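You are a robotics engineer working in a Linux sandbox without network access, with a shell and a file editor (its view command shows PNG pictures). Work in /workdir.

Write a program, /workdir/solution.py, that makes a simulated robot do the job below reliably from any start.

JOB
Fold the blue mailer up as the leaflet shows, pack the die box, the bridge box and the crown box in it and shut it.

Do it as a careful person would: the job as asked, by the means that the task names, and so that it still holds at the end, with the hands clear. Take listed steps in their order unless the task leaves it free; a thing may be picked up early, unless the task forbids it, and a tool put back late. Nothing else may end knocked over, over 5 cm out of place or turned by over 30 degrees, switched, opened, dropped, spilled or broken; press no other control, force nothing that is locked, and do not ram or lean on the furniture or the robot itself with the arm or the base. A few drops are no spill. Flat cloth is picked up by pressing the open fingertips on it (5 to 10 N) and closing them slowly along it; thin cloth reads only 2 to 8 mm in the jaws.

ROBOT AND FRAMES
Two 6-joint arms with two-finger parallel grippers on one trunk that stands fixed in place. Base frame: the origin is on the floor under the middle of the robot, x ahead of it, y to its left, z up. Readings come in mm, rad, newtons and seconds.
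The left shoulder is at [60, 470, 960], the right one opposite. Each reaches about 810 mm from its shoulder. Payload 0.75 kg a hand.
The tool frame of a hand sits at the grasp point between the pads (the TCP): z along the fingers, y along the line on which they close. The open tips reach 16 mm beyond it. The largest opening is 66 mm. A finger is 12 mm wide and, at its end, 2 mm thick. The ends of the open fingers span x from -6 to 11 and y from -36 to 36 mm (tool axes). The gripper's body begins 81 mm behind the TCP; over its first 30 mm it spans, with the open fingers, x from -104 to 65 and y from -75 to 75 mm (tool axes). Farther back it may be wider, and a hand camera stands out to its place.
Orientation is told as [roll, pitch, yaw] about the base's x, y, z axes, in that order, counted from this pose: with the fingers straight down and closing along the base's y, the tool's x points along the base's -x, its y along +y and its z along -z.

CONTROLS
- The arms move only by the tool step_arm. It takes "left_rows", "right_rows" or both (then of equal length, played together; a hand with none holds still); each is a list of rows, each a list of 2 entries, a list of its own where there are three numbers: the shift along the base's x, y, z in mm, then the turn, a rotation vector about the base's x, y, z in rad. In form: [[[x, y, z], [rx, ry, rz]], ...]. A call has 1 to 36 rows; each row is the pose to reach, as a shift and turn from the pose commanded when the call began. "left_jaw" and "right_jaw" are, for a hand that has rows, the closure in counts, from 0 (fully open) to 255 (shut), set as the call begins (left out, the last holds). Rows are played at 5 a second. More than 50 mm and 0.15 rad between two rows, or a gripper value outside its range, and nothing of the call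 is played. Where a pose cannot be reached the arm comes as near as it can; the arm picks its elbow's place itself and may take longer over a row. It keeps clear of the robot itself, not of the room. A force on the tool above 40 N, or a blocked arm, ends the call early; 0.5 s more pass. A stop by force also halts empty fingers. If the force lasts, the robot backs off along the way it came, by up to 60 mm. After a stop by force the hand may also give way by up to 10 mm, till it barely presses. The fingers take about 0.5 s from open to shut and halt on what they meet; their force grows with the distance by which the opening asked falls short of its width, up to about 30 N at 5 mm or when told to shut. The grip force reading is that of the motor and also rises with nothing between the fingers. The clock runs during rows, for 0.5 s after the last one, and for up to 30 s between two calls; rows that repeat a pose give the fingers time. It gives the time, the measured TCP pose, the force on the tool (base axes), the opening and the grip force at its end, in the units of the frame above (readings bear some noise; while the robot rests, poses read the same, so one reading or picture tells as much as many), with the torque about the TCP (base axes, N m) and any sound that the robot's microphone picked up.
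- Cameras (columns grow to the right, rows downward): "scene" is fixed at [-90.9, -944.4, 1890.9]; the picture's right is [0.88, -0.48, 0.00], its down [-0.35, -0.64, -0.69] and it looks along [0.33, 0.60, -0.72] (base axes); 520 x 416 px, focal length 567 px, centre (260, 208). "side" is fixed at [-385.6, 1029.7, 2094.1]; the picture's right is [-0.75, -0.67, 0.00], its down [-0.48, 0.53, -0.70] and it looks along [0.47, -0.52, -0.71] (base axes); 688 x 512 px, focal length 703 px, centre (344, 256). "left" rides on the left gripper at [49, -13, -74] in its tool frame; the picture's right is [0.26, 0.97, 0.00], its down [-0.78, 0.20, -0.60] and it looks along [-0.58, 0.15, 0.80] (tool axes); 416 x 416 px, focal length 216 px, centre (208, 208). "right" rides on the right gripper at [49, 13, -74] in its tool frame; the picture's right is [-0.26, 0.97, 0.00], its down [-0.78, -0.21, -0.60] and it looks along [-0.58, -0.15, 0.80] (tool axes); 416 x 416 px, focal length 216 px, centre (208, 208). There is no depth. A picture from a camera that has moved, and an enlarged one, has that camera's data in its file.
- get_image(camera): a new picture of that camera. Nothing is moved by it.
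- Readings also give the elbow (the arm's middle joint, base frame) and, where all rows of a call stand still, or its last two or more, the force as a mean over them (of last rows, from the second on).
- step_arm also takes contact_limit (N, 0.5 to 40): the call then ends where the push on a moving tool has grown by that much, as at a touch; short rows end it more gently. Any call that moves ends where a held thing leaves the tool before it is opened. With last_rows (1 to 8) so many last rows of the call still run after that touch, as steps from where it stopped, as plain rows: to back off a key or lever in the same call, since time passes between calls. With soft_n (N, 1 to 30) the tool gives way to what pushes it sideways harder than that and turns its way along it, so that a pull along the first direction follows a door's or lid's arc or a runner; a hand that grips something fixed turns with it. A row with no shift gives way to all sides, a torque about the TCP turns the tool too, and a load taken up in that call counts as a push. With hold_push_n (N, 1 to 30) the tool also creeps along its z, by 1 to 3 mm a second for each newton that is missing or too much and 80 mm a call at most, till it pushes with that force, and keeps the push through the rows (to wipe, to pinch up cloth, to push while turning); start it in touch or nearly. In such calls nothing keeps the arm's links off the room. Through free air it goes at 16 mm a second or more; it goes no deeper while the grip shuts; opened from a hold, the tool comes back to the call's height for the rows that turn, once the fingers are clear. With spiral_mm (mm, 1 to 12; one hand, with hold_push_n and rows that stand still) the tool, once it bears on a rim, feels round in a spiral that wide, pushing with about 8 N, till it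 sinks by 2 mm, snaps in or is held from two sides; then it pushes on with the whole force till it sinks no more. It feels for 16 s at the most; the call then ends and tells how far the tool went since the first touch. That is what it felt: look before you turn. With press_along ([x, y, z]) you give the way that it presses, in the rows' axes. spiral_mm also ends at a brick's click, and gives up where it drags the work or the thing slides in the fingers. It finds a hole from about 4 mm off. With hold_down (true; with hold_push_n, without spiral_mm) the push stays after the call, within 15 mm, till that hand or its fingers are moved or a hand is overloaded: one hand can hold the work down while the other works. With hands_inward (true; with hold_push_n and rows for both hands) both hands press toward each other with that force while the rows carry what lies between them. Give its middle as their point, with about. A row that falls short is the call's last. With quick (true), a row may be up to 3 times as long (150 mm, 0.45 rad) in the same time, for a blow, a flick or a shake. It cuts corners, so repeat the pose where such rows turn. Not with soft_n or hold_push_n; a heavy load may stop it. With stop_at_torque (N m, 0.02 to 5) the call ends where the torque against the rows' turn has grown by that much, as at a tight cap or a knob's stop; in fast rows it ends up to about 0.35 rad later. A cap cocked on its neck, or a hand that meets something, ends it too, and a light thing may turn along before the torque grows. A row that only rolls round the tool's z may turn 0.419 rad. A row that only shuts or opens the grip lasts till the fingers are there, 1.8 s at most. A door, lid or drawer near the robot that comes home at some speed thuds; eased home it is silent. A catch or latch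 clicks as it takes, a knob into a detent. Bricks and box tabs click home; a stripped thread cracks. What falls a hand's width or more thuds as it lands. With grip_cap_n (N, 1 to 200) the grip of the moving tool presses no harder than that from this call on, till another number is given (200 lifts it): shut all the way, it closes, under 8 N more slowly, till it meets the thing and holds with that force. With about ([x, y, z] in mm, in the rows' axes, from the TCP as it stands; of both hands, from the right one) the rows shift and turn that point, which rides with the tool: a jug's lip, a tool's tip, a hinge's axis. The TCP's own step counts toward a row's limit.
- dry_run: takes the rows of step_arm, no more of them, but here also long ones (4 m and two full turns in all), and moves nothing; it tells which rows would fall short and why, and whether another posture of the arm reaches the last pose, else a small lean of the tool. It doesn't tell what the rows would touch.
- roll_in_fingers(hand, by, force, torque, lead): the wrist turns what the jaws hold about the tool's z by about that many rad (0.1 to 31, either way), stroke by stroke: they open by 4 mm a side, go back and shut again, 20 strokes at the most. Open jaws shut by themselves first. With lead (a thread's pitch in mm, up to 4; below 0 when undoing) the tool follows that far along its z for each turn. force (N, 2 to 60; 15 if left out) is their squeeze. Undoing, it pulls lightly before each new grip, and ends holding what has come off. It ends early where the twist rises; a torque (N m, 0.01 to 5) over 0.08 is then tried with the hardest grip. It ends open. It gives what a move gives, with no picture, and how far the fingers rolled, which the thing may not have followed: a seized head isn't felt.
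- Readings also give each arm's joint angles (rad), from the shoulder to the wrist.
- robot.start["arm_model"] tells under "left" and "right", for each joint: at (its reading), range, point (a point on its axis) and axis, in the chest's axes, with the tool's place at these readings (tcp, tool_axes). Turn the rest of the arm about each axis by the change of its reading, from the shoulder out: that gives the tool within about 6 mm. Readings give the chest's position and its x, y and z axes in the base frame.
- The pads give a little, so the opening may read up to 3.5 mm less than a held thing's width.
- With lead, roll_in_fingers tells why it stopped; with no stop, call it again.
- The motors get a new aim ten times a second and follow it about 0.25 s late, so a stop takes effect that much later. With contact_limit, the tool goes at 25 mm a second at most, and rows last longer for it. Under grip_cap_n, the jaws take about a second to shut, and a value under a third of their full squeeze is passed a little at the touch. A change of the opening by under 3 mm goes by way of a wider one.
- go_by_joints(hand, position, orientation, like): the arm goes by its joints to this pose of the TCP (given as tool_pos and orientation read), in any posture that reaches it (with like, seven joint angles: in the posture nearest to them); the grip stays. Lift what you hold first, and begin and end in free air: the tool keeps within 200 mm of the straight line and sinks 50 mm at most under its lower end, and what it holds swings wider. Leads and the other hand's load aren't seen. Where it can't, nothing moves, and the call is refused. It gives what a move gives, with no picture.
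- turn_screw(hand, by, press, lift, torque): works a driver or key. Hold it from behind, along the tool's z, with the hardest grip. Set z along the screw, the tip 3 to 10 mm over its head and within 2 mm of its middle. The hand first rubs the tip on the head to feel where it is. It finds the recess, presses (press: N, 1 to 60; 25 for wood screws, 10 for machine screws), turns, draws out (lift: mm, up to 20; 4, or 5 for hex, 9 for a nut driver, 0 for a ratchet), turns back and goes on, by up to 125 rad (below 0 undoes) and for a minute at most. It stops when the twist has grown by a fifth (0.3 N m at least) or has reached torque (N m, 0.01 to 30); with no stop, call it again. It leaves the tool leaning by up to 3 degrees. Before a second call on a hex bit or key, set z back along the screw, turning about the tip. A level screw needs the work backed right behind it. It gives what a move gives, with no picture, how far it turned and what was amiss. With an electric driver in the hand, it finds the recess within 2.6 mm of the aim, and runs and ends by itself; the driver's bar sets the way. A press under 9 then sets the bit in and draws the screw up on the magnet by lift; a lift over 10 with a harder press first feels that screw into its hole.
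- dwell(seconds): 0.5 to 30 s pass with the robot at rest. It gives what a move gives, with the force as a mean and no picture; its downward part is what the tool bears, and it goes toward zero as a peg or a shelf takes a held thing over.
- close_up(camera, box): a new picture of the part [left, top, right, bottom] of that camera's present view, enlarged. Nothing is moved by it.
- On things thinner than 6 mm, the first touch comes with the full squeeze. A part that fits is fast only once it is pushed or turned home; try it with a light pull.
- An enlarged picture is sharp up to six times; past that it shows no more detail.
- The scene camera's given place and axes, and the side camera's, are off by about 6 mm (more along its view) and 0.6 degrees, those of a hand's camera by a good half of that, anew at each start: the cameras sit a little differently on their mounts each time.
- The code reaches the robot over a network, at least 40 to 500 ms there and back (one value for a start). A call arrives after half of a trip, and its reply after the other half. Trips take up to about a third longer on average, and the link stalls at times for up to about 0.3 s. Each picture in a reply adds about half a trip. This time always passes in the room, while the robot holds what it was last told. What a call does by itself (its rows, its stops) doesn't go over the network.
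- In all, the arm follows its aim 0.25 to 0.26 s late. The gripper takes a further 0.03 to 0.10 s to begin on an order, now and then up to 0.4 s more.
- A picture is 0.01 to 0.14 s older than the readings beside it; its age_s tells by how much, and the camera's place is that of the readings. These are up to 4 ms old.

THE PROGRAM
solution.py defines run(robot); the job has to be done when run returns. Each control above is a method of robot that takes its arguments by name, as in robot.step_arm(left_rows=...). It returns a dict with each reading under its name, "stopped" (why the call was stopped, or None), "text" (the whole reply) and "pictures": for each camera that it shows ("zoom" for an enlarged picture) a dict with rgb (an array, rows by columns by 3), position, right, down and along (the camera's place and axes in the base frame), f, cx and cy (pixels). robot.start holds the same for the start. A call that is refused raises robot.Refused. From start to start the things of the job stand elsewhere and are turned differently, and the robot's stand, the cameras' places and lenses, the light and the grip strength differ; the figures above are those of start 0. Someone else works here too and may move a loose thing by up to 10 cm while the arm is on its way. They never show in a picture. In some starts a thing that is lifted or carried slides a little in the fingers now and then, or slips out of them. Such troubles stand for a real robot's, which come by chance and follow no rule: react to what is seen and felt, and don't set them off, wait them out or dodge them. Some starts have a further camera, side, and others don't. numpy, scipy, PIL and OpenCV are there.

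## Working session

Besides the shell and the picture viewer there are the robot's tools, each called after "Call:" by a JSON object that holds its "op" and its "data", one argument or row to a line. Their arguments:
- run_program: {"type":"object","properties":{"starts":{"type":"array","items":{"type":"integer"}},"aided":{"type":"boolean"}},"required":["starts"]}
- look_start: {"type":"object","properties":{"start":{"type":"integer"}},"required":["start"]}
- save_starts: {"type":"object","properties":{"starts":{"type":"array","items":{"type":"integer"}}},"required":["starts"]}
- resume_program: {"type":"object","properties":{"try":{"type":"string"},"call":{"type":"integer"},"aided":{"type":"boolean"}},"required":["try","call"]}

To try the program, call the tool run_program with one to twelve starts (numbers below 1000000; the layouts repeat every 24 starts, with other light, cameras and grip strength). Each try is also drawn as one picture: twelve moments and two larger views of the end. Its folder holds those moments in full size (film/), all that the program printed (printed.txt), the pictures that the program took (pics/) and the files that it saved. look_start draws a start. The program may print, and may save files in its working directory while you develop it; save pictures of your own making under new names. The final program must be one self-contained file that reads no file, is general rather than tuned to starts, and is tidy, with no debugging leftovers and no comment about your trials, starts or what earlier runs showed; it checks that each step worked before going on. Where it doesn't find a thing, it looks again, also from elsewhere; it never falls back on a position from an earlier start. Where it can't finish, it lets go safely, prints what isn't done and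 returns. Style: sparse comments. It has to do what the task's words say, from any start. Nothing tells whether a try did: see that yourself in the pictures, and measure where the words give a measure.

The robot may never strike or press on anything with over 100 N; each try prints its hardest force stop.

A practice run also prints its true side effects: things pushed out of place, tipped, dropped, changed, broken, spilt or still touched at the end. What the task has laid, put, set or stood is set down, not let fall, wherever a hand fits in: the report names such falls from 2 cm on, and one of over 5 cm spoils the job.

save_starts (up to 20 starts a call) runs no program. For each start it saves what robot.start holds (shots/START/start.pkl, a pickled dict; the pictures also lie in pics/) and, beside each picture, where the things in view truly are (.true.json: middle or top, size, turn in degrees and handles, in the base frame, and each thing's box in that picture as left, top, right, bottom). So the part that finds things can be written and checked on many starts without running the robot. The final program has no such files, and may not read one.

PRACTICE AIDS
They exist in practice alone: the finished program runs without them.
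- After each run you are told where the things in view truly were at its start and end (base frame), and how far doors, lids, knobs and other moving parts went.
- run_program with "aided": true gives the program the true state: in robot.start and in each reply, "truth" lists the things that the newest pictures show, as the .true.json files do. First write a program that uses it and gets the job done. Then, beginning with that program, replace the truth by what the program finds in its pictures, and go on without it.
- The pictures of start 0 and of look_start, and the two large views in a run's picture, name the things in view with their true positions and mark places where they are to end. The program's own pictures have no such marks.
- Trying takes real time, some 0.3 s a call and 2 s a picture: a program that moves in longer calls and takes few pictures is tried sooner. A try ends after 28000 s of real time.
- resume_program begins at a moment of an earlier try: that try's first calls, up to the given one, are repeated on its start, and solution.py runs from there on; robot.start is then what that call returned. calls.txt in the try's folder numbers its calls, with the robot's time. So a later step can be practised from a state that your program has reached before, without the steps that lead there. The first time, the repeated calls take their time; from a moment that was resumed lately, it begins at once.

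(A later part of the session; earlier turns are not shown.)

Call:
{"op": "run_program", "data": {
  "starts": [10,11,13,16,17,18,20,22,23,24,27,31],
  "aided": true
}}

```text
start 10: the program ran to its end; ended at 1193 s after 815 calls; force stops 1, the hardest at 40 N; side effects: none; picture: runs/114_start10/film.png
truly, at the start (base frame, mm): blue mailer middle [367.0, 187.0, 741.0], turned -85.0 degrees; die box middle [488.0, -231.0, 755.0], turned 112.0 degrees; blue mailer inside top [371.0, 188.0, 743.0], turned -85.0 degrees; bridge box middle [570.0, -207.0, 754.0], turned 106.0 degrees; crown box middle [647.0, -185.0, 754.0], turned 100.0 degrees; blue mailer right front ear middle [289.0, 71.0, 741.0], turned to -0.0 degrees (shut 90.0, open 0.0); blue mailer right outer wall middle [377.0, 67.0, 741.0], turned to -0.0 degrees (shut 90.0, open 0.0); blue mailer front wall middle [279.0, 180.0, 741.0], turned to 0.0 degrees (shut 90.0, open 0.0); blue mailer right wall top middle [380.0, 31.0, 741.0], turned to 0.0 degrees (shut 90.0, open 0.0); blue mailer right inner wall middle [383.0, -4.0, 741.0], turned to 0.0 degrees (shut 90.0, open 0.0); blue mailer right back ear middle [464.0, 85.0, 741.0], turned to 0.0 degrees (shut 90.0, open 0.0); blue mailer back wall middle [456.0, 195.0, 741.0], turned to -0.0 degrees (shut 90.0, open 0.0); blue mailer left front ear middle [271.0, 290.0, 741.0], turned to -0.0 degrees (shut 90.0, open 0.0); blue mailer left outer wall middle [358.0, 308.0, 741.0], turned to -0.0 degrees (shut 90.0, open 0.0); dispatch board middle [565.0, -209.0, 742.0], turned 106.0 degrees; blue mailer left back ear middle [446.0, 304.0, 741.0], turned to 0.0 degrees (shut 90.0, open 0.0)
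truly, at the end (base frame, mm): blue mailer middle [394.0, 135.0, 741.0], turned -88.0 degrees; die box middle [392.0, 179.0, 753.0], turned -87.0 degrees; blue mailer inside top [398.0, 135.0, 743.0], turned -88.0 degrees; bridge box middle [421.0, 105.0, 752.0], turned 93.0 degrees; crown box middle [378.0, 108.0, 752.0], turned 92.0 degrees; folded teal shirt middle [478.0, 593.0, 769.0], turned -89.0 degrees; folded teal shirt middle [485.0, 596.0, 749.0], turned -91.0 degrees; dispatch board middle [565.0, -209.0, 742.0], turned 106.0 degrees; blue mailer left wall top middle [391.0, 220.0, 807.0], turned to 85.4 degrees (shut 90.0, open 0.0); blue mailer left lid wing middle [397.0, 212.0, 823.0], turned to 90.9 degrees (shut 90.0, open 0.0); blue mailer left outer wall middle [391.0, 223.0, 774.0], turned to 89.5 degrees (shut 90.0, open 0.0); blue mailer left front ear middle [356.0, 219.0, 775.0], turned to 89.4 degrees (shut 90.0, open 0.0); blue mailer left inner wall middle [391.0, 216.0, 775.0], turned to 93.9 degrees (shut 90.0, open 0.0); blue mailer left back ear middle [426.0, 221.0, 775.0], turned to 89.4 degrees (shut 90.0, open 0.0); blue mailer tuck flap middle [344.0, 133.0, 881.0], turned to 29.3 degrees (shut 90.0, open 0.0); blue mailer lid middle [415.0, 136.0, 841.0], turned to 56.9 degrees (shut 90.0, open 0.0)
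truly, parts that move: blue mailer right front ear turns from 90 (shut) to 0 (open) degrees: -0 at the start, -134.9 to 157.8 on the way, 89.4 at the end; blue mailer right outer wall turns from 90 (shut) to 0 (open) degrees: -0 at the start, -2.1 to 90.8 on the way, 89.5 at the end; blue mailer front wall turns from 90 (shut) to 0 (open) degrees: 0 at the start, 0 to 88.3 on the way, 83.7 at the end; blue mailer right wall top turns from 90 (shut) to 0 (open) degrees: 0 at the start, -0.3 to 89.1 on the way, 86.2 at the end; blue mailer right inner wall turns from 90 (shut) to 0 (open) degrees: 0 at the start, -0.1 to 111 on the way, 93.1 at the end; blue mailer right back ear turns from 90 (shut) to 0 (open) degrees: 0 at the start, -0.7 to 168.3 on the way, 89.4 at the end; blue mailer back wall turns from 90 (shut) to 0 (open) degrees: -0 at the start, -0.2 to 89 on the way, 83.7 at the end; blue mailer left front ear turns from 90 (shut) to 0 (open) degrees: -0 at the start, -0 to 157.8 on the way, 89.4 at the end
FAILED 812 Trouble('could not bring the mailer into place for the lid') {'raise the left inner wall': 2, 'raise the front wall': 5, 'let go of the mailer': 5, 'steady the mailer from the left': 4, 'fold the right front ear': 2, 'bring the mailer into place for the lid': 7, 'shut the lid': 2, 'lid': 7}

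start 11: the program ran to its end; ended at 1361 s after 859 calls; force stops 0; side effects: none; picture: runs/114_start11/film.png
truly, at the start (base frame, mm): blue mailer middle [357.0, 98.0, 741.0], turned -108.0 degrees; die box middle [601.0, -196.0, 755.0], turned -76.0 degrees; blue mailer inside top [360.0, 96.0, 743.0], turned -108.0 degrees; bridge box middle [516.0, -207.0, 754.0], turned -83.0 degrees; crown box middle [437.0, -217.0, 754.0], turned -89.0 degrees; blue mailer front wall middle [272.0, 125.0, 741.0], turned to 0.0 degrees (shut 90.0, open 0.0); blue mailer left front ear middle [306.0, 229.0, 741.0], turned to -0.0 degrees (shut 90.0, open 0.0); blue mailer left outer wall middle [393.0, 213.0, 741.0], turned to -0.0 degrees (shut 90.0, open 0.0); blue mailer back wall middle [442.0, 71.0, 741.0], turned to -0.0 degrees (shut 90.0, open 0.0); blue mailer right front ear middle [240.0, 19.0, 741.0], turned to -0.0 degrees (shut 90.0, open 0.0); blue mailer right outer wall middle [320.0, -18.0, 741.0], turned to -0.0 degrees (shut 90.0, open 0.0); blue mailer left wall top middle [404.0, 247.0, 741.0], turned to 0.0 degrees (shut 90.0, open 0.0); blue mailer left back ear middle [473.0, 176.0, 741.0], turned to 0.0 degrees (shut 90.0, open 0.0); blue mailer right back ear middle [407.0, -34.0, 741.0], turned to 0.0 degrees (shut 90.0, open 0.0); blue mailer right wall top middle [309.0, -52.0, 741.0], turned to 0.0 degrees (shut 90.0, open 0.0); blue mailer left inner wall middle [415.0, 281.0, 741.0], turned to 0.0 degrees (shut 90.0, open 0.0)
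truly, at the end (base frame, mm): blue mailer middle [383.0, 134.0, 741.0], turned -122.0 degrees; die box middle [418.0, 176.0, 753.0], turned -122.0 degrees; blue mailer inside top [387.0, 131.0, 743.0], turned -122.0 degrees; bridge box middle [394.0, 96.0, 752.0], turned -120.0 degrees; crown box middle [356.0, 122.0, 752.0], turned -31.0 degrees; folded teal shirt middle [479.0, 643.0, 769.0], turned -89.0 degrees; folded teal shirt middle [486.0, 646.0, 749.0], turned -91.0 degrees; dispatch board middle [521.0, -206.0, 742.0], turned -82.0 degrees; blue mailer left front ear middle [399.0, 224.0, 775.0], turned to 89.4 degrees (shut 90.0, open 0.0); blue mailer left wall top middle [429.0, 206.0, 807.0], turned to 86.2 degrees (shut 90.0, open 0.0); blue mailer left lid wing middle [427.0, 196.0, 807.0], turned to 91.2 degrees (shut 90.0, open 0.0); blue mailer left outer wall middle [431.0, 209.0, 774.0], turned to 89.5 degrees (shut 90.0, open 0.0); blue mailer left inner wall middle [427.0, 203.0, 775.0], turned to 93.1 degrees (shut 90.0, open 0.0); blue mailer tuck flap middle [343.0, 159.0, 825.0], turned to 90.6 degrees (shut 90.0, open 0.0); blue mailer left back ear middle [458.0, 187.0, 775.0], turned to 89.4 degrees (shut 90.0, open 0.0); blue mailer front wall middle [333.0, 166.0, 773.0], turned to 83.7 degrees (shut 90.0, open 0.0)
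truly, parts that move: blue mailer front wall turns from 90 (shut) to 0 (open) degrees: 0 at the start, 0 to 88.2 on the way, 83.7 at the end; blue mailer left front ear turns from 90 (shut) to 0 (open) degrees: -0 at the start, -0.9 to 156.6 on the way, 89.4 at the end; blue mailer left outer wall turns from 90 (shut) to 0 (open) degrees: -0 at the start, -0.2 to 90.5 on the way, 89.5 at the end; blue mailer back wall turns from 90 (shut) to 0 (open) degrees: -0 at the start, -1.8 to 88.3 on the way, 83.7 at the end; blue mailer right front ear turns from 90 (shut) to 0 (open) degrees: -0 at the start, -134.7 to 162 on the way, 89.6 at the end; blue mailer right outer wall turns from 90 (shut) to 0 (open) degrees: -0 at the start, -1.6 to 91.5 on the way, 89.5 at the end; blue mailer left wall top turns from 90 (shut) to 0 (open) degrees: 0 at the start, -1.1 to 89.5 on the way, 86.2 at the end; blue mailer left back ear turns from 90 (shut) to 0 (open) degrees: 0 at the start, 0 to 92.7 on the way, 89.4 at the end
FAILED 856 Trouble('could not shut the lid') {'raise the left back ear': 2, 'raise the left inner wall': 2, 'raise the front wall': 3, 'fold the front wall': 2, 'let go of the mailer': 4, 'steady the mailer from the left': 2, 'shut the lid': 7, 'bring the mailer back into place': 2, 'lid': 2}

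start 13: the program ran to its end; ended at 1104 s after 699 calls; force stops 0; side effects: none; picture: runs/114_start13/film.png
truly, at the start (base frame, mm): blue mailer middle [358.0, 154.0, 741.0], turned -71.0 degrees; die box middle [534.0, -37.0, 755.0], turned 20.0 degrees; blue mailer inside top [361.0, 155.0, 743.0], turned -71.0 degrees; bridge box middle [555.0, -119.0, 754.0], turned 14.0 degrees; crown box middle [574.0, -197.0, 754.0], turned 8.0 degrees; blue mailer right inner wall middle [419.0, -28.0, 741.0], turned to 0.0 degrees (shut 90.0, open 0.0); blue mailer right front ear middle [310.0, 22.0, 741.0], turned to -0.0 degrees (shut 90.0, open 0.0); blue mailer right wall top middle [408.0, 6.0, 741.0], turned to 0.0 degrees (shut 90.0, open 0.0); blue mailer front wall middle [274.0, 126.0, 741.0], turned to 0.0 degrees (shut 90.0, open 0.0); blue mailer right outer wall middle [396.0, 40.0, 741.0], turned to -0.0 degrees (shut 90.0, open 0.0); blue mailer back wall middle [442.0, 183.0, 741.0], turned to -0.0 degrees (shut 90.0, open 0.0); blue mailer left front ear middle [240.0, 231.0, 741.0], turned to -0.0 degrees (shut 90.0, open 0.0); blue mailer left outer wall middle [319.0, 269.0, 741.0], turned to -0.0 degrees (shut 90.0, open 0.0); blue mailer right back ear middle [476.0, 78.0, 741.0], turned to 0.0 degrees (shut 90.0, open 0.0); dispatch board middle [553.0, -114.0, 742.0], turned 14.0 degrees; blue mailer left back ear middle [406.0, 286.0, 741.0], turned to 0.0 degrees (shut 90.0, open 0.0)
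truly, at the end (base frame, mm): blue mailer middle [363.0, 122.0, 741.0], turned -84.0 degrees; die box middle [361.0, 166.0, 753.0], turned -82.0 degrees; blue mailer inside top [367.0, 122.0, 743.0], turned -84.0 degrees; bridge box middle [393.0, 97.0, 752.0], turned -83.0 degrees; folded teal shirt middle [479.0, 643.0, 769.0], turned -89.0 degrees; folded teal shirt middle [486.0, 646.0, 749.0], turned -91.0 degrees; blue mailer left wall top middle [353.0, 206.0, 807.0], turned to 85.9 degrees (shut 90.0, open 0.0); blue mailer left back ear middle [388.0, 210.0, 775.0], turned to 89.4 degrees (shut 90.0, open 0.0); blue mailer left outer wall middle [353.0, 210.0, 774.0], turned to 89.5 degrees (shut 90.0, open 0.0); blue mailer left inner wall middle [354.0, 202.0, 775.0], turned to 93.4 degrees (shut 90.0, open 0.0); blue mailer left lid wing middle [363.0, 199.0, 780.0], turned to 91.2 degrees (shut 90.0, open 0.0); blue mailer left front ear middle [319.0, 202.0, 775.0], turned to 89.4 degrees (shut 90.0, open 0.0); dispatch board middle [554.0, -109.0, 742.0], turned 11.0 degrees; blue mailer lid middle [371.0, 123.0, 804.0], turned to 98.5 degrees (shut 90.0, open 0.0)
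truly, parts that move: blue mailer right inner wall turns from 90 (shut) to 0 (open) degrees: 0 at the start, 0 to 109.6 on the way, 91.6 at the end; blue mailer right front ear turns from 90 (shut) to 0 (open) degrees: -0 at the start, -135 to 159.3 on the way, 89.4 at the end; blue mailer right wall top turns from 90 (shut) to 0 (open) degrees: 0 at the start, -0.4 to 89.9 on the way, 87.8 at the end; blue mailer front wall turns from 90 (shut) to 0 (open) degrees: 0 at the start, 0 to 88.7 on the way, 83.9 at the end; blue mailer right outer wall turns from 90 (shut) to 0 (open) degrees: -0 at the start, -3.5 to 90.7 on the way, 89.5 at the end; blue mailer back wall turns from 90 (shut) to 0 (open) degrees: -0 at the start, -0.4 to 88.6 on the way, 83.9 at the end; blue mailer left front ear turns from 90 (shut) to 0 (open) degrees: -0 at the start, -0.3 to 157.3 on the way, 89.4 at the end; blue mailer left outer wall turns from 90 (shut) to 0 (open) degrees: -0 at the start, -0.4 to 90.6 on the way, 89.5 at the end
DONE 696 68 {'push the board aside': 2, 'raise the left inner wall': 2, 'let go of the mailer': 4, 'steady the mailer from the left': 2}

start 16: the program ran to its end; ended at 1006 s after 659 calls; force stops 0; side effects: none; picture: runs/114_start16/film.png
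truly, at the start (base frame, mm): blue mailer middle [342.0, 73.0, 741.0], turned -102.0 degrees; die box middle [645.0, -190.0, 755.0], turned -90.0 degrees; blue mailer inside top [346.0, 72.0, 743.0], turned -102.0 degrees; bridge box middle [560.0, -182.0, 754.0], turned -96.0 degrees; crown box middle [480.0, -174.0, 754.0], turned -102.0 degrees; blue mailer front wall middle [255.0, 91.0, 741.0], turned to 0.0 degrees (shut 90.0, open 0.0); blue mailer back wall middle [430.0, 55.0, 741.0], turned to -0.0 degrees (shut 90.0, open 0.0); blue mailer left outer wall middle [367.0, 192.0, 741.0], turned to -0.0 degrees (shut 90.0, open 0.0); blue mailer left front ear middle [279.0, 199.0, 741.0], turned to -0.0 degrees (shut 90.0, open 0.0); blue mailer left back ear middle [450.0, 163.0, 741.0], turned to 0.0 degrees (shut 90.0, open 0.0); blue mailer left wall top middle [374.0, 227.0, 741.0], turned to 0.0 degrees (shut 90.0, open 0.0); blue mailer right outer wall middle [318.0, -45.0, 741.0], turned to -0.0 degrees (shut 90.0, open 0.0); blue mailer right front ear middle [234.0, -17.0, 741.0], turned to -0.0 degrees (shut 90.0, open 0.0); blue mailer right back ear middle [406.0, -52.0, 741.0], turned to 0.0 degrees (shut 90.0, open 0.0); dispatch board middle [565.0, -182.0, 742.0], turned -96.0 degrees; blue mailer left inner wall middle [381.0, 261.0, 741.0], turned to 0.0 degrees (shut 90.0, open 0.0)
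truly, at the end (base frame, mm): blue mailer middle [364.0, 121.0, 741.0], turned -85.0 degrees; die box middle [361.0, 164.0, 753.0], turned -84.0 degrees; blue mailer inside top [367.0, 122.0, 743.0], turned -85.0 degrees; folded teal shirt middle [479.0, 593.0, 769.0], turned -89.0 degrees; folded teal shirt middle [486.0, 596.0, 749.0], turned -91.0 degrees; blue mailer left wall top middle [355.0, 206.0, 807.0], turned to 86.0 degrees (shut 90.0, open 0.0); dispatch board middle [565.0, -182.0, 742.0], turned -96.0 degrees; blue mailer left outer wall middle [355.0, 210.0, 774.0], turned to 89.5 degrees (shut 90.0, open 0.0); blue mailer left back ear middle [390.0, 209.0, 775.0], turned to 89.4 degrees (shut 90.0, open 0.0); blue mailer left inner wall middle [356.0, 202.0, 775.0], turned to 93.4 degrees (shut 90.0, open 0.0); blue mailer left front ear middle [321.0, 203.0, 775.0], turned to 89.4 degrees (shut 90.0, open 0.0); blue mailer left lid wing middle [366.0, 198.0, 780.0], turned to 91.8 degrees (shut 90.0, open 0.0); blue mailer lid middle [372.0, 122.0, 804.0], turned to 98.6 degrees (shut 90.0, open 0.0)
truly, parts that move: blue mailer front wall turns from 90 (shut) to 0 (open) degrees: 0 at the start, 0 to 89.6 on the way, 83.8 at the end; blue mailer back wall turns from 90 (shut) to 0 (open) degrees: -0 at the start, -0.2 to 89.3 on the way, 83.8 at the end; blue mailer left outer wall turns from 90 (shut) to 0 (open) degrees: -0 at the start, -0.1 to 90.5 on the way, 89.5 at the end; blue mailer left front ear turns from 90 (shut) to 0 (open) degrees: -0 at the start, -1.4 to 157.6 on the way, 89.4 at the end; blue mailer left back ear turns from 90 (shut) to 0 (open) degrees: 0 at the start, 0 to 94.3 on the way, 89.4 at the end; blue mailer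 left wall top turns from 90 (shut) to 0 (open) degrees: 0 at the start, -0.7 to 89.2 on the way, 86 at the end; blue mailer right outer wall turns from 90 (shut) to 0 (open) degrees: -0 at the start, -1.6 to 91.3 on the way, 89.5 at the end; blue mailer right front ear turns from 90 (shut) to 0 (open) degrees: -0 at the start, -135 to 160.3 on the way, 89.4 at the end
DONE 656 63 {'raise the left inner wall': 2, 'let go of the mailer': 4, 'steady the mailer from the left': 2}

start 17: the program ran to its end; ended at 1387 s after 844 calls; force stops 0; side effects: none; picture: runs/114_start17/film.png
truly, at the start (base frame, mm): blue mailer middle [410.0, 302.0, 741.0], turned -111.0 degrees; die box middle [439.0, -157.0, 755.0], turned 96.0 degrees; blue mailer inside top [414.0, 300.0, 743.0], turned -111.0 degrees; bridge box middle [524.0, -156.0, 754.0], turned 90.0 degrees; crown box middle [604.0, -155.0, 754.0], turned 84.0 degrees; blue mailer back wall middle [493.0, 270.0, 741.0], turned to -0.0 degrees (shut 90.0, open 0.0); blue mailer right outer wall middle [366.0, 189.0, 741.0], turned to -0.0 degrees (shut 90.0, open 0.0); blue mailer right back ear middle [452.0, 168.0, 741.0], turned to 0.0 degrees (shut 90.0, open 0.0); blue mailer front wall middle [327.0, 334.0, 741.0], turned to 0.0 degrees (shut 90.0, open 0.0); blue mailer right wall top middle [353.0, 156.0, 741.0], turned to 0.0 degrees (shut 90.0, open 0.0); blue mailer right front ear middle [288.0, 231.0, 741.0], turned to -0.0 degrees (shut 90.0, open 0.0); blue mailer left outer wall middle [454.0, 415.0, 741.0], turned to -0.0 degrees (shut 90.0, open 0.0); blue mailer left back ear middle [531.0, 373.0, 741.0], turned to 0.0 degrees (shut 90.0, open 0.0); blue mailer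 lid middle [574.0, 238.0, 741.0], turned to -0.0 degrees (shut 90.0, open 0.0); blue mailer right inner wall middle [340.0, 123.0, 741.0], turned to 0.0 degrees (shut 90.0, open 0.0); blue mailer right lid wing middle [538.0, 144.0, 741.0], turned to 0.0 degrees (shut 90.0, open 0.0)
truly, at the end (base frame, mm): blue mailer middle [372.0, 127.0, 741.0], turned -86.0 degrees; die box middle [367.0, 174.0, 753.0], turned -84.0 degrees; blue mailer inside top [376.0, 127.0, 743.0], turned -86.0 degrees; crown box middle [355.0, 96.0, 752.0], turned 95.0 degrees; folded teal shirt middle [529.0, 693.0, 769.0], turned -89.0 degrees; folded teal shirt middle [536.0, 696.0, 749.0], turned -91.0 degrees; dispatch board middle [521.0, -172.0, 742.0], turned 91.0 degrees; blue mailer left wall top middle [365.0, 212.0, 807.0], turned to 84.1 degrees (shut 90.0, open 0.0); blue mailer left outer wall middle [365.0, 215.0, 774.0], turned to 89.5 degrees (shut 90.0, open 0.0); blue mailer left lid wing middle [371.0, 203.0, 795.0], turned to 92.8 degrees (shut 90.0, open 0.0); blue mailer left back ear middle [400.0, 215.0, 775.0], turned to 89.4 degrees (shut 90.0, open 0.0); blue mailer left front ear middle [330.0, 209.0, 775.0], turned to 89.4 degrees (shut 90.0, open 0.0); blue mailer left inner wall middle [366.0, 208.0, 775.0], turned to 95.3 degrees (shut 90.0, open 0.0); blue mailer lid middle [382.0, 128.0, 819.0], turned to 83.3 degrees (shut 90.0, open 0.0)
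truly, parts that move: blue mailer back wall turns from 90 (shut) to 0 (open) degrees: -0 at the start, -0.2 to 88.7 on the way, 83.5 at the end; blue mailer right outer wall turns from 90 (shut) to 0 (open) degrees: -0 at the start, -1.5 to 91.6 on the way, 89.5 at the end; blue mailer right back ear turns from 90 (shut) to 0 (open) degrees: 0 at the start, -0.8 to 169.8 on the way, 89.5 at the end; blue mailer front wall turns from 90 (shut) to 0 (open) degrees: 0 at the start, 0 to 88.5 on the way, 83.7 at the end; blue mailer right wall top turns from 90 (shut) to 0 (open) degrees: 0 at the start, -0.5 to 89.2 on the way, 85.8 at the end; blue mailer right front ear turns from 90 (shut) to 0 (open) degrees: -0 at the start, -134.6 to 161.5 on the way, 89.4 at the end; blue mailer left outer wall turns from 90 (shut) to 0 (open) degrees: -0 at the start, -0.2 to 90.8 on the way, 89.5 at the end; blue mailer left back ear turns from 90 (shut) to 0 (open) degrees: 0 at the start, 0 to 102.5 on the way, 89.4 at the end
DONE 841 85 {'push the board aside': 3, 'bring the blank into place': 3, 'raise the left inner wall': 2, 'fold the front wall': 3, 'lock the left side': 2, 'let go of the mailer': 4, 'steady the mailer from the left': 2, 'lock the right side': 3}

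start 18: the program ran to its end; ended at 1057 s after 709 calls; force stops 0; side effects: none; picture: runs/114_start18/film.png
truly, at the start (base frame, mm): blue mailer middle [397.0, 198.0, 741.0], turned -68.0 degrees; die box middle [341.0, -181.0, 755.0], turned 91.0 degrees; blue mailer inside top [401.0, 199.0, 743.0], turned -68.0 degrees; bridge box middle [426.0, -188.0, 754.0], turned 84.0 degrees; crown box middle [506.0, -196.0, 754.0], turned 78.0 degrees; blue mailer front wall middle [315.0, 164.0, 741.0], turned to 0.0 degrees (shut 90.0, open 0.0); blue mailer right front ear middle [358.0, 63.0, 741.0], turned to -0.0 degrees (shut 90.0, open 0.0); dispatch board middle [421.0, -188.0, 742.0], turned 85.0 degrees; blue mailer right outer wall middle [443.0, 86.0, 741.0], turned to -0.0 degrees (shut 90.0, open 0.0); blue mailer left front ear middle [275.0, 266.0, 741.0], turned to -0.0 degrees (shut 90.0, open 0.0); blue mailer right wall top middle [457.0, 52.0, 741.0], turned to 0.0 degrees (shut 90.0, open 0.0); blue mailer left outer wall middle [351.0, 310.0, 741.0], turned to -0.0 degrees (shut 90.0, open 0.0); blue mailer right inner wall middle [470.0, 20.0, 741.0], turned to 0.0 degrees (shut 90.0, open 0.0); blue mailer back wall middle [480.0, 231.0, 741.0], turned to -0.0 degrees (shut 90.0, open 0.0); blue mailer right back ear middle [520.0, 129.0, 741.0], turned to 0.0 degrees (shut 90.0, open 0.0); blue mailer left wall top middle [338.0, 343.0, 741.0], turned to 0.0 degrees (shut 90.0, open 0.0)
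truly, at the end (base frame, mm): blue mailer middle [363.0, 124.0, 741.0], turned -82.0 degrees; die box middle [363.0, 169.0, 753.0], turned -83.0 degrees; blue mailer inside top [367.0, 125.0, 743.0], turned -82.0 degrees; bridge box middle [398.0, 103.0, 752.0], turned 97.0 degrees; crown box middle [349.0, 98.0, 752.0], turned 95.0 degrees; folded teal shirt middle [529.0, 643.0, 769.0], turned -89.0 degrees; folded teal shirt middle [536.0, 646.0, 749.0], turned -91.0 degrees; dispatch board middle [421.0, -188.0, 742.0], turned 85.0 degrees; blue mailer left wall top middle [352.0, 209.0, 807.0], turned to 86.5 degrees (shut 90.0, open 0.0); blue mailer left outer wall middle [351.0, 212.0, 774.0], turned to 89.5 degrees (shut 90.0, open 0.0); blue mailer left back ear middle [386.0, 213.0, 775.0], turned to 89.4 degrees (shut 90.0, open 0.0); blue mailer left inner wall middle [352.0, 205.0, 775.0], turned to 92.9 degrees (shut 90.0, open 0.0); blue mailer left lid wing middle [362.0, 202.0, 780.0], turned to 91.2 degrees (shut 90.0, open 0.0); blue mailer left front ear middle [317.0, 204.0, 775.0], turned to 89.4 degrees (shut 90.0, open 0.0); blue mailer lid middle [372.0, 126.0, 804.0], turned to 98.6 degrees (shut 90.0, open 0.0)
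truly, parts that move: blue mailer front wall turns from 90 (shut) to 0 (open) degrees: 0 at the start, 0 to 89.2 on the way, 83.9 at the end; blue mailer right front ear turns from 90 (shut) to 0 (open) degrees: -0 at the start, -134.2 to 159.1 on the way, 89.4 at the end; blue mailer right outer wall turns from 90 (shut) to 0 (open) degrees: -0 at the start, -1.8 to 91.4 on the way, 89.5 at the end; blue mailer left front ear turns from 90 (shut) to 0 (open) degrees: -0 at the start, -0.4 to 157.5 on the way, 89.4 at the end; blue mailer right wall top turns from 90 (shut) to 0 (open) degrees: 0 at the start, -0.5 to 89.7 on the way, 87.3 at the end; blue mailer left outer wall turns from 90 (shut) to 0 (open) degrees: -0 at the start, -0.1 to 90.6 on the way, 89.5 at the end; blue mailer right inner wall turns from 90 (shut) to 0 (open) degrees: 0 at the start, 0 to 109.6 on the way, 92 at the end; blue mailer back wall turns from 90 (shut) to 0 (open) degrees: -0 at the start, -0.2 to 88.6 on the way, 83.8 at the end
DONE 706 70 {'bring the blank into place': 2, 'raise the left inner wall': 2, 'raise the front wall': 3, 'let go of the mailer': 4, 'steady the mailer from the left': 2, 'lock the right side': 2}

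start 20: the program ran to its end; ended at 1310 s after 768 calls; force stops 2, the hardest at 48 N; side effects: none; picture: runs/114_start20/film.png
truly, at the start (base frame, mm): blue mailer middle [372.0, 223.0, 741.0], turned -63.0 degrees; die box middle [488.0, -110.0, 755.0], turned -63.0 degrees; blue mailer inside top [376.0, 225.0, 743.0], turned -63.0 degrees; bridge box middle [408.0, -140.0, 754.0], turned -69.0 degrees; crown box middle [334.0, -169.0, 754.0], turned -75.0 degrees; blue mailer front wall middle [293.0, 183.0, 741.0], turned to 0.0 degrees (shut 90.0, open 0.0); blue mailer back wall middle [452.0, 263.0, 741.0], turned to -0.0 degrees (shut 90.0, open 0.0); blue mailer left outer wall middle [318.0, 331.0, 741.0], turned to -0.0 degrees (shut 90.0, open 0.0); blue mailer right outer wall middle [427.0, 115.0, 741.0], turned to -0.0 degrees (shut 90.0, open 0.0); blue mailer left front ear middle [245.0, 282.0, 741.0], turned to -0.0 degrees (shut 90.0, open 0.0); blue mailer right front ear middle [343.0, 86.0, 741.0], turned to -0.0 degrees (shut 90.0, open 0.0); dispatch board middle [413.0, -138.0, 742.0], turned -69.0 degrees; blue mailer left back ear middle [402.0, 361.0, 741.0], turned to 0.0 degrees (shut 90.0, open 0.0); blue mailer right back ear middle [500.0, 164.0, 741.0], turned to 0.0 degrees (shut 90.0, open 0.0); blue mailer left wall top middle [302.0, 363.0, 741.0], turned to 0.0 degrees (shut 90.0, open 0.0); blue mailer right wall top middle [443.0, 83.0, 741.0], turned to 0.0 degrees (shut 90.0, open 0.0)
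truly, at the end (base frame, mm): blue mailer middle [360.0, 123.0, 741.0], turned -81.0 degrees; die box middle [358.0, 165.0, 753.0], turned 99.0 degrees; blue mailer inside top [364.0, 124.0, 743.0], turned -81.0 degrees; bridge box middle [392.0, 100.0, 752.0], turned -83.0 degrees; crown box middle [346.0, 97.0, 752.0], turned 98.0 degrees; folded teal shirt middle [479.0, 643.0, 769.0], turned -89.0 degrees; folded teal shirt middle [486.0, 646.0, 749.0], turned -91.0 degrees; dispatch board middle [419.0, -156.0, 742.0], turned -65.0 degrees; blue mailer left wall top middle [347.0, 207.0, 807.0], turned to 89.8 degrees (shut 90.0, open 0.0); blue mailer left back ear middle [381.0, 213.0, 775.0], turned to 89.4 degrees (shut 90.0, open 0.0); blue mailer left outer wall middle [346.0, 210.0, 774.0], turned to 89.5 degrees (shut 90.0, open 0.0); blue mailer left inner wall middle [347.0, 203.0, 775.0], turned to 89.5 degrees (shut 90.0, open 0.0); blue mailer left lid wing middle [357.0, 200.0, 780.0], turned to 91.0 degrees (shut 90.0, open 0.0); blue mailer left front ear middle [312.0, 201.0, 775.0], turned to 89.4 degrees (shut 90.0, open 0.0); blue mailer lid middle [369.0, 124.0, 804.0], turned to 98.4 degrees (shut 90.0, open 0.0)
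truly, parts that move: blue mailer front wall turns from 90 (shut) to 0 (open) degrees: 0 at the start, 0 to 88.4 on the way, 84 at the end; blue mailer back wall turns from 90 (shut) to 0 (open) degrees: -0 at the start, -0.4 to 88.2 on the way, 84 at the end; blue mailer left outer wall turns from 90 (shut) to 0 (open) degrees: -0 at the start, -0.2 to 90.7 on the way, 89.5 at the end; blue mailer right outer wall turns from 90 (shut) to 0 (open) degrees: -0 at the start, -2 to 90.4 on the way, 89.5 at the end; blue mailer left front ear turns from 90 (shut) to 0 (open) degrees: -0 at the start, -1.3 to 158.3 on the way, 89.4 at the end; blue mailer right front ear turns from 90 (shut) to 0 (open) degrees: -0 at the start, -135.3 to 160.2 on the way, 89.4 at the end; blue mailer left back ear turns from 90 (shut) to 0 (open) degrees: 0 at the start, 0 to 98.3 on the way, 89.4 at the end; blue mailer right back ear turns from 90 (shut) to 0 (open) degrees: 0 at the start, -0.5 to 168.2 on the way, 89.4 at the end
DONE 765 86 {'bring the blank into place': 2, 'raise the left inner wall': 2, 'raise the front wall': 3, 'fold the front wall': 2, 'lock the left side': 3, 'let go of the mailer': 4, 'steady the mailer from the left': 2}

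start 22: the program ran to its end; ended at 1186 s after 644 calls; force stops 0; side effects: none; picture: runs/114_start22/film.png
truly, at the start (base frame, mm): blue mailer middle [374.0, 163.0, 741.0], turned -80.0 degrees; die box middle [587.0, -188.0, 755.0], turned -87.0 degrees; blue mailer inside top [378.0, 164.0, 743.0], turned -80.0 degrees; bridge box middle [502.0, -183.0, 754.0], turned -94.0 degrees; crown box middle [422.0, -178.0, 754.0], turned -100.0 degrees; blue mailer front wall middle [286.0, 148.0, 741.0], turned to 0.0 degrees (shut 90.0, open 0.0); blue mailer right front ear middle [306.0, 40.0, 741.0], turned to -0.0 degrees (shut 90.0, open 0.0); blue mailer right outer wall middle [395.0, 44.0, 741.0], turned to -0.0 degrees (shut 90.0, open 0.0); blue mailer right wall top middle [401.0, 9.0, 741.0], turned to 0.0 degrees (shut 90.0, open 0.0); blue mailer back wall middle [461.0, 179.0, 741.0], turned to 0.0 degrees (shut 90.0, open 0.0); blue mailer left front ear middle [268.0, 256.0, 741.0], turned to -0.0 degrees (shut 90.0, open 0.0); blue mailer right back ear middle [479.0, 70.0, 741.0], turned to 0.0 degrees (shut 90.0, open 0.0); blue mailer left outer wall middle [353.0, 282.0, 741.0], turned to -0.0 degrees (shut 90.0, open 0.0); blue mailer right inner wall middle [407.0, -26.0, 741.0], turned to 0.0 degrees (shut 90.0, open 0.0); blue mailer left wall top middle [346.0, 318.0, 741.0], turned to 0.0 degrees (shut 90.0, open 0.0); blue mailer left back ear middle [441.0, 287.0, 741.0], turned to 0.0 degrees (shut 90.0, open 0.0)
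truly, at the end (base frame, mm): blue mailer middle [360.0, 132.0, 741.0], turned -85.0 degrees; die box middle [359.0, 176.0, 753.0], turned -85.0 degrees; blue mailer inside top [364.0, 133.0, 743.0], turned -85.0 degrees; folded teal shirt middle [479.0, 593.0, 769.0], turned -89.0 degrees; folded teal shirt middle [486.0, 596.0, 749.0], turned -91.0 degrees; dispatch board middle [507.0, -183.0, 742.0], turned -93.0 degrees; blue mailer left wall top middle [353.0, 217.0, 807.0], turned to 86.1 degrees (shut 90.0, open 0.0); blue mailer left outer wall middle [353.0, 221.0, 774.0], turned to 89.5 degrees (shut 90.0, open 0.0); blue mailer left back ear middle [388.0, 220.0, 775.0], turned to 89.4 degrees (shut 90.0, open 0.0); blue mailer left inner wall middle [353.0, 214.0, 775.0], turned to 93.2 degrees (shut 90.0, open 0.0); blue mailer left front ear middle [318.0, 214.0, 775.0], turned to 89.4 degrees (shut 90.0, open 0.0); blue mailer left lid wing middle [363.0, 208.0, 780.0], turned to 94.0 degrees (shut 90.0, open 0.0); blue mailer lid middle [369.0, 133.0, 804.0], turned to 98.6 degrees (shut 90.0, open 0.0)
truly, parts that move: blue mailer front wall turns from 90 (shut) to 0 (open) degrees: 0 at the start, 0 to 88.4 on the way, 83.8 at the end; blue mailer right front ear turns from 90 (shut) to 0 (open) degrees: -0 at the start, -134.3 to 158.8 on the way, 89.4 at the end; blue mailer right outer wall turns from 90 (shut) to 0 (open) degrees: -0 at the start, -1.5 to 91.5 on the way, 89.5 at the end; blue mailer right wall top turns from 90 (shut) to 0 (open) degrees: 0 at the start, -0.5 to 89.2 on the way, 86.8 at the end; blue mailer back wall turns from 90 (shut) to 0 (open) degrees: 0 at the start, -0.3 to 89.2 on the way, 83.8 at the end; blue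 mailer left front ear turns from 90 (shut) to 0 (open) degrees: -0 at the start, -0.5 to 156 on the way, 89.4 at the end; blue mailer right back ear turns from 90 (shut) to 0 (open) degrees: 0 at the start, 0 to 172 on the way, 89.4 at the end; blue mailer left outer wall turns from 90 (shut) to 0 (open) degrees: -0 at the start, -0.1 to 90.5 on the way, 89.5 at the end
DONE 641 64 {'raise the left inner wall': 2, 'let go of the mailer': 4, 'steady the mailer from the left': 2}

start 23: the program ran to its end; ended at 1145 s after 673 calls; force stops 0; side effects: none; picture: runs/114_start23/film.png
truly, at the start (base frame, mm): blue mailer middle [340.0, 135.0, 741.0], turned -71.0 degrees; die box middle [330.0, -138.0, 755.0], turned 87.0 degrees; blue mailer inside top [344.0, 136.0, 743.0], turned -71.0 degrees; bridge box middle [413.0, -152.0, 754.0], turned 80.0 degrees; crown box middle [492.0, -165.0, 754.0], turned 74.0 degrees; dispatch board middle [409.0, -151.0, 742.0], turned 81.0 degrees; blue mailer front wall middle [256.0, 106.0, 741.0], turned to 0.0 degrees (shut 90.0, open 0.0); blue mailer back wall middle [424.0, 163.0, 741.0], turned to -0.0 degrees (shut 90.0, open 0.0); blue mailer right inner wall middle [402.0, -47.0, 741.0], turned to 0.0 degrees (shut 90.0, open 0.0); blue mailer right outer wall middle [379.0, 20.0, 741.0], turned to -0.0 degrees (shut 90.0, open 0.0); blue mailer right front ear middle [292.0, 2.0, 741.0], turned to -0.0 degrees (shut 90.0, open 0.0); blue mailer left outer wall middle [301.0, 249.0, 741.0], turned to -0.0 degrees (shut 90.0, open 0.0); blue mailer left front ear middle [221.0, 211.0, 741.0], turned to -0.0 degrees (shut 90.0, open 0.0); blue mailer right back ear middle [458.0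, 59.0, 741.0], turned to 0.0 degrees (shut 90.0, open 0.0); blue mailer right wall top middle [390.0, -14.0, 741.0], turned to 0.0 degrees (shut 90.0, open 0.0); blue mailer left back ear middle [387.0, 267.0, 741.0], turned to 0.0 degrees (shut 90.0, open 0.0)
truly, at the end (base frame, mm): blue mailer middle [363.0, 130.0, 741.0], turned -85.0 degrees; die box middle [363.0, 173.0, 753.0], turned -85.0 degrees; blue mailer inside top [367.0, 130.0, 743.0], turned -85.0 degrees; bridge box middle [390.0, 99.0, 752.0], turned 93.0 degrees; crown box middle [349.0, 103.0, 752.0], turned 93.0 degrees; folded teal shirt middle [478.0, 643.0, 769.0], turned -89.0 degrees; folded teal shirt middle [485.0, 646.0, 749.0], turned -91.0 degrees; dispatch board middle [412.0, -173.0, 742.0], turned 89.0 degrees; blue mailer left wall top middle [356.0, 215.0, 807.0], turned to 84.8 degrees (shut 90.0, open 0.0); blue mailer left outer wall middle [356.0, 218.0, 774.0], turned to 89.5 degrees (shut 90.0, open 0.0); blue mailer left back ear middle [391.0, 218.0, 775.0], turned to 89.4 degrees (shut 90.0, open 0.0); blue mailer left inner wall middle [356.0, 211.0, 775.0], turned to 94.6 degrees (shut 90.0, open 0.0); blue mailer left front ear middle [321.0, 212.0, 775.0], turned to 89.4 degrees (shut 90.0, open 0.0); blue mailer left lid wing middle [366.0, 206.0, 780.0], turned to 92.8 degrees (shut 90.0, open 0.0); blue mailer lid middle [372.0, 131.0, 804.0], turned to 98.6 degrees (shut 90.0, open 0.0)
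truly, parts that move: blue mailer front wall turns from 90 (shut) to 0 (open) degrees: 0 at the start, 0 to 88 on the way, 83.8 at the end; blue mailer back wall turns from 90 (shut) to 0 (open) degrees: -0 at the start, -0.1 to 88.7 on the way, 83.8 at the end; blue mailer right inner wall turns from 90 (shut) to 0 (open) degrees: 0 at the start, 0 to 109.1 on the way, 92.4 at the end; blue mailer right outer wall turns from 90 (shut) to 0 (open) degrees: -0 at the start, -1.3 to 91.1 on the way, 89.5 at the end; blue mailer right front ear turns from 90 (shut) to 0 (open) degrees: -0 at the start, -135 to 159.9 on the way, 89.4 at the end; blue mailer left outer wall turns from 90 (shut) to 0 (open) degrees: -0 at the start, -0.2 to 90.6 on the way, 89.5 at the end; blue mailer left front ear turns from 90 (shut) to 0 (open) degrees: -0 at the start, -1.1 to 157.2 on the way, 89.4 at the end; blue mailer right back ear turns from 90 (shut) to 0 (open) degrees: 0 at the start, -3.4 to 170.8 on the way, 89.4 at the end
DONE 670 66 {'raise the left inner wall': 2, 'lock the left side': 2, 'let go of the mailer': 4, 'steady the mailer from the left': 2}

start 24: the program ran to its end; ended at 1265 s after 792 calls; force stops 0; side effects: none; picture: runs/114_start24/film.png
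truly, at the start (base frame, mm): blue mailer middle [394.0, 268.0, 741.0], turned -79.0 degrees; die box middle [529.0, -16.0, 755.0], turned -60.0 degrees; blue mailer inside top [398.0, 269.0, 743.0], turned -79.0 degrees; bridge box middle [452.0, -51.0, 754.0], turned -66.0 degrees; crown box middle [379.0, -84.0, 754.0], turned -72.0 degrees; dispatch board middle [456.0, -49.0, 742.0], turned -66.0 degrees; blue mailer right inner wall middle [431.0, 80.0, 741.0], turned to 0.0 degrees (shut 90.0, open 0.0); blue mailer left outer wall middle [371.0, 387.0, 741.0], turned to -0.0 degrees (shut 90.0, open 0.0); blue mailer right wall top middle [424.0, 114.0, 741.0], turned to 0.0 degrees (shut 90.0, open 0.0); blue mailer left back ear middle [459.0, 393.0, 741.0], turned to 0.0 degrees (shut 90.0, open 0.0); blue mailer left wall top middle [364.0, 422.0, 741.0], turned to 0.0 degrees (shut 90.0, open 0.0); blue mailer back wall middle [482.0, 285.0, 741.0], turned to -0.0 degrees (shut 90.0, open 0.0); blue mailer left front ear middle [287.0, 360.0, 741.0], turned to -0.0 degrees (shut 90.0, open 0.0); blue mailer right front ear middle [329.0, 144.0, 741.0], turned to -0.0 degrees (shut 90.0, open 0.0); blue mailer front wall middle [307.0, 252.0, 741.0], turned to 0.0 degrees (shut 90.0, open 0.0); blue mailer left inner wall middle [358.0, 457.0, 741.0], turned to 0.0 degrees (shut 90.0, open 0.0)
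truly, at the end (base frame, mm): blue mailer middle [359.0, 122.0, 741.0], turned -85.0 degrees; die box middle [365.0, 162.0, 753.0], turned -81.0 degrees; blue mailer inside top [363.0, 122.0, 743.0], turned -85.0 degrees; bridge box middle [388.0, 98.0, 752.0], turned -83.0 degrees; crown box middle [345.0, 95.0, 752.0], turned -176.0 degrees; folded teal shirt middle [529.0, 743.0, 769.0], turned -89.0 degrees; folded teal shirt middle [536.0, 746.0, 749.0], turned -91.0 degrees; blue mailer left wall top middle [351.0, 207.0, 807.0], turned to 84.4 degrees (shut 90.0, open 0.0); blue mailer left outer wall middle [351.0, 210.0, 774.0], turned to 89.5 degrees (shut 90.0, open 0.0); blue mailer left back ear middle [386.0, 210.0, 775.0], turned to 89.4 degrees (shut 90.0, open 0.0); blue mailer left inner wall middle [351.0, 203.0, 775.0], turned to 94.9 degrees (shut 90.0, open 0.0); blue mailer left lid wing middle [361.0, 198.0, 780.0], turned to 92.0 degrees (shut 90.0, open 0.0); blue mailer left front ear middle [316.0, 203.0, 775.0], turned to 89.4 degrees (shut 90.0, open 0.0); blue mailer lid middle [367.0, 122.0, 804.0], turned to 98.6 degrees (shut 90.0, open 0.0); dispatch board middle [478.0, -36.0, 742.0], turned -54.0 degrees
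truly, parts that move: blue mailer right inner wall turns from 90 (shut) to 0 (open) degrees: 0 at the start, 0 to 109.6 on the way, 92.5 at the end; blue mailer left outer wall turns from 90 (shut) to 0 (open) degrees: -0 at the start, -0.2 to 90.5 on the way, 89.5 at the end; blue mailer right wall top turns from 90 (shut) to 0 (open) degrees: 0 at the start, -0.3 to 89.6 on the way, 86.8 at the end; blue mailer left back ear turns from 90 (shut) to 0 (open) degrees: 0 at the start, 0 to 93.6 on the way, 89.4 at the end; blue mailer left wall top turns from 90 (shut) to 0 (open) degrees: 0 at the start, -0.9 to 89.7 on the way, 84.4 at the end; blue mailer back wall turns from 90 (shut) to 0 (open) degrees: -0 at the start, -1 to 89.3 on the way, 83.8 at the end; blue mailer left front ear turns from 90 (shut) to 0 (open) degrees: -0 at the start, -1.4 to 158.9 on the way, 89.4 at the end; blue mailer right front ear turns from 90 (shut) to 0 (open) degrees: -0 at the start, -135 to 161.1 on the way, 89.4 at the end
DONE 789 71 {'push the board aside': 3, 'bring the blank into place': 2, 'raise the left inner wall': 2, 'raise the front wall': 2, 'let go of the mailer': 4, 'steady the mailer from the left': 2}

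start 27: the program ran to its end; ended at 931 s after 542 calls; force stops 1, the hardest at 40 N; side effects: case board was pushed out of place; picture: runs/114_start27/film.png
truly, at the start (base frame, mm): blue mailer middle [399.0, 325.0, 741.0], turned -66.0 degrees; die box middle [606.0, -81.0, 755.0], turned -102.0 degrees; blue mailer inside top [403.0, 327.0, 743.0], turned -66.0 degrees; bridge box middle [525.0, -55.0, 754.0], turned -108.0 degrees; crown box middle [449.0, -31.0, 754.0], turned -114.0 degrees; blue mailer left back ear middle [435.0, 461.0, 741.0], turned to 0.0 degrees (shut 90.0, open 0.0); blue mailer left outer wall middle [351.0, 436.0, 741.0], turned to -0.0 degrees (shut 90.0, open 0.0); blue mailer back wall middle [481.0, 361.0, 741.0], turned to -0.0 degrees (shut 90.0, open 0.0); blue mailer left wall top middle [336.0, 469.0, 741.0], turned to 0.0 degrees (shut 90.0, open 0.0); blue mailer left inner wall middle [322.0, 501.0, 741.0], turned to 0.0 degrees (shut 90.0, open 0.0); blue mailer left lid wing middle [521.0, 488.0, 741.0], turned to 0.0 degrees (shut 90.0, open 0.0); blue mailer left front ear middle [275.0, 391.0, 741.0], turned to -0.0 degrees (shut 90.0, open 0.0); blue mailer lid middle [561.0, 396.0, 741.0], turned to -0.0 degrees (shut 90.0, open 0.0); blue mailer front wall middle [318.0, 290.0, 741.0], turned to 0.0 degrees (shut 90.0, open 0.0); blue mailer right back ear middle [524.0, 259.0, 741.0], turned to 0.0 degrees (shut 90.0, open 0.0); blue mailer right outer wall middle [448.0, 214.0, 741.0], turned to -0.0 degrees (shut 90.0, open 0.0)
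truly, at the end (base frame, mm): blue mailer middle [359.0, 96.0, 742.0], turned -106.0 degrees; die box middle [670.0, -116.0, 755.0], turned -81.0 degrees; blue mailer inside top [363.0, 95.0, 743.0], turned -106.0 degrees; bridge box middle [585.0, -121.0, 754.0], turned -87.0 degrees; crown box middle [505.0, -125.0, 754.0], turned -93.0 degrees; folded teal shirt middle [529.0, 743.0, 769.0], turned -89.0 degrees; folded teal shirt middle [536.0, 746.0, 749.0], turned -91.0 degrees; blue mailer left wall top middle [396.0, 220.0, 795.0], turned to 47.7 degrees (shut 90.0, open 0.0); blue mailer left inner wall middle [387.0, 190.0, 809.0], turned to 61.9 degrees (shut 90.0, open 0.0); blue mailer right inner wall middle [305.0, -89.0, 742.0], turned to 0.4 degrees (shut 90.0, open 0.0); blue mailer left front ear middle [338.0, 194.0, 780.0], turned to 82.6 degrees (shut 90.0, open 0.0); blue mailer left outer wall middle [390.0, 200.0, 767.0], turned to 50.4 degrees (shut 90.0, open 0.0); blue mailer right lid wing middle [462.0, -40.0, 830.0], turned to 1.4 degrees (shut 90.0, open 0.0); blue mailer right wall top middle [315.0, -55.0, 742.0], turned to 0.2 degrees (shut 90.0, open 0.0); blue mailer right back ear middle [403.0, -32.0, 764.0], turned to -1.5 degrees (shut 90.0, open 0.0); dispatch board middle [591.0, -121.0, 742.0], turned -87.0 degrees
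truly, parts that move: blue mailer left back ear turns from 90 (shut) to 0 (open) degrees: 0 at the start, 0 to 116.4 on the way, 88.3 at the end; blue mailer left outer wall turns from 90 (shut) to 0 (open) degrees: -0 at the start, -0.2 to 91.2 on the way, 50.4 at the end; blue mailer back wall turns from 90 (shut) to 0 (open) degrees: -0 at the start, -0.4 to 90.1 on the way, 55.2 at the end; blue mailer left wall top turns from 90 (shut) to 0 (open) degrees: 0 at the start, -1.6 to 88.9 on the way, 47.7 at the end; blue mailer left inner wall turns from 90 (shut) to 0 (open) degrees: 0 at the start, 0 to 111.3 on the way, 61.9 at the end; blue mailer left lid wing turns from 90 (shut) to 0 (open) degrees: 0 at the start, 0 to 0.5 on the way, 0.3 at the end; blue mailer left front ear turns from 90 (shut) to 0 (open) degrees: -0 at the start, -0 to 156.6 on the way, 82.6 at the end; blue mailer lid turns from 90 (shut) to 0 (open) degrees: -0 at the start, -5.2 to 0.6 on the way, 0.6 at the end
FAILED 537 Trouble('could not lock the left side') {'push the board aside': 2, 'bring the blank into place': 3, 'raise the left inner wall': 2, 'raise the front wall': 3, 'lock the left side': 7}

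start 31: the program ran to its end; ended at 615 s after 398 calls; force stops 0; side effects: case board was pushed out of place; picture: runs/114_start31/film.png
truly, at the start (base frame, mm): blue mailer middle [403.0, 244.0, 741.0], turned -104.0 degrees; die box middle [592.0, -88.0, 755.0], turned -93.0 degrees; blue mailer inside top [406.0, 243.0, 743.0], turned -104.0 degrees; bridge box middle [508.0, -76.0, 754.0], turned -99.0 degrees; crown box middle [429.0, -64.0, 754.0], turned -105.0 degrees; blue mailer right inner wall middle [357.0, 58.0, 741.0], turned to 0.0 degrees (shut 90.0, open 0.0); blue mailer front wall middle [317.0, 265.0, 741.0], turned to 0.0 degrees (shut 90.0, open 0.0); blue mailer right wall top middle [365.0, 92.0, 741.0], turned to 0.0 degrees (shut 90.0, open 0.0); blue mailer back wall middle [489.0, 223.0, 741.0], turned to -0.0 degrees (shut 90.0, open 0.0); dispatch board middle [513.0, -76.0, 742.0], turned -99.0 degrees; blue mailer right outer wall middle [374.0, 127.0, 741.0], turned to -0.0 degrees (shut 90.0, open 0.0); blue mailer right front ear middle [291.0, 158.0, 741.0], turned to -0.0 degrees (shut 90.0, open 0.0); blue mailer left outer wall middle [432.0, 362.0, 741.0], turned to -0.0 degrees (shut 90.0, open 0.0); blue mailer right back ear middle [461.0, 116.0, 741.0], turned to 0.0 degrees (shut 90.0, open 0.0); blue mailer left front ear middle [344.0, 372.0, 741.0], turned to -0.0 degrees (shut 90.0, open 0.0); blue mailer left back ear middle [514.0, 330.0, 741.0], turned to 0.0 degrees (shut 90.0, open 0.0)
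truly, at the end (base frame, mm): blue mailer middle [371.0, 149.0, 744.0], turned -93.0 degrees; die box middle [599.0, -136.0, 755.0], turned -70.0 degrees; blue mailer inside top [375.0, 149.0, 746.0], turned -93.0 degrees; bridge box middle [517.0, -158.0, 754.0], turned -77.0 degrees; crown box middle [439.0, -176.0, 754.0], turned -84.0 degrees; folded teal shirt middle [528.0, 693.0, 769.0], turned -89.0 degrees; folded teal shirt middle [535.0, 696.0, 749.0], turned -91.0 degrees; blue mailer left wall top middle [381.0, 279.0, 798.0], turned to 45.8 degrees (shut 90.0, open 0.0); blue mailer left inner wall middle [380.0, 248.0, 813.0], turned to 62.7 degrees (shut 90.0, open 0.0); blue mailer left outer wall middle [378.0, 258.0, 769.0], turned to 50.2 degrees (shut 90.0, open 0.0); blue mailer left front ear middle [334.0, 240.0, 784.0], turned to 81.8 degrees (shut 90.0, open 0.0); dispatch board middle [522.0, -157.0, 742.0], turned -77.0 degrees; blue mailer left back ear middle [439.0, 233.0, 781.0], turned to 84.9 degrees (shut 90.0, open 0.0); blue mailer left lid wing middle [522.0, 242.0, 822.0], turned to 0.3 degrees (shut 90.0, open 0.0); blue mailer right inner wall middle [361.0, -42.0, 745.0], turned to 0.4 degrees (shut 90.0, open 0.0); blue mailer front wall middle [305.0, 153.0, 778.0], turned to 69.3 degrees (shut 90.0, open 0.0)
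truly, parts that move: blue mailer right inner wall turns from 90 (shut) to 0 (open) degrees: 0 at the start, 0 to 0.7 on the way, 0.4 at the end; blue mailer front wall turns from 90 (shut) to 0 (open) degrees: 0 at the start, 0 to 90.2 on the way, 69.3 at the end; blue mailer right wall top turns from 90 (shut) to 0 (open) degrees: 0 at the start, -0.5 to 1.2 on the way, 0 at the end; blue mailer back wall turns from 90 (shut) to 0 (open) degrees: -0 at the start, -0.4 to 89.5 on the way, 44.6 at the end; blue mailer right outer wall turns from 90 (shut) to 0 (open) degrees: -0 at the start, -1.1 to 1.3 on the way, 0.2 at the end; blue mailer right front ear turns from 90 (shut) to 0 (open) degrees: -0 at the start, -134.1 to 5 on the way, -58.1 at the end; blue mailer left outer wall turns from 90 (shut) to 0 (open) degrees: -0 at the start, -0.2 to 90.5 on the way, 50.2 at the end; blue mailer right back ear turns from 90 (shut) to 0 (open) degrees: 0 at the start, 0 to 1.4 on the way, 0 at the end
FAILED 396 Trouble('the mailer was lost from sight') {'bring the blank into place': 2, 'raise the left inner wall': 2, 'raise the front wall': 2, 'fold the front wall': 3}
```

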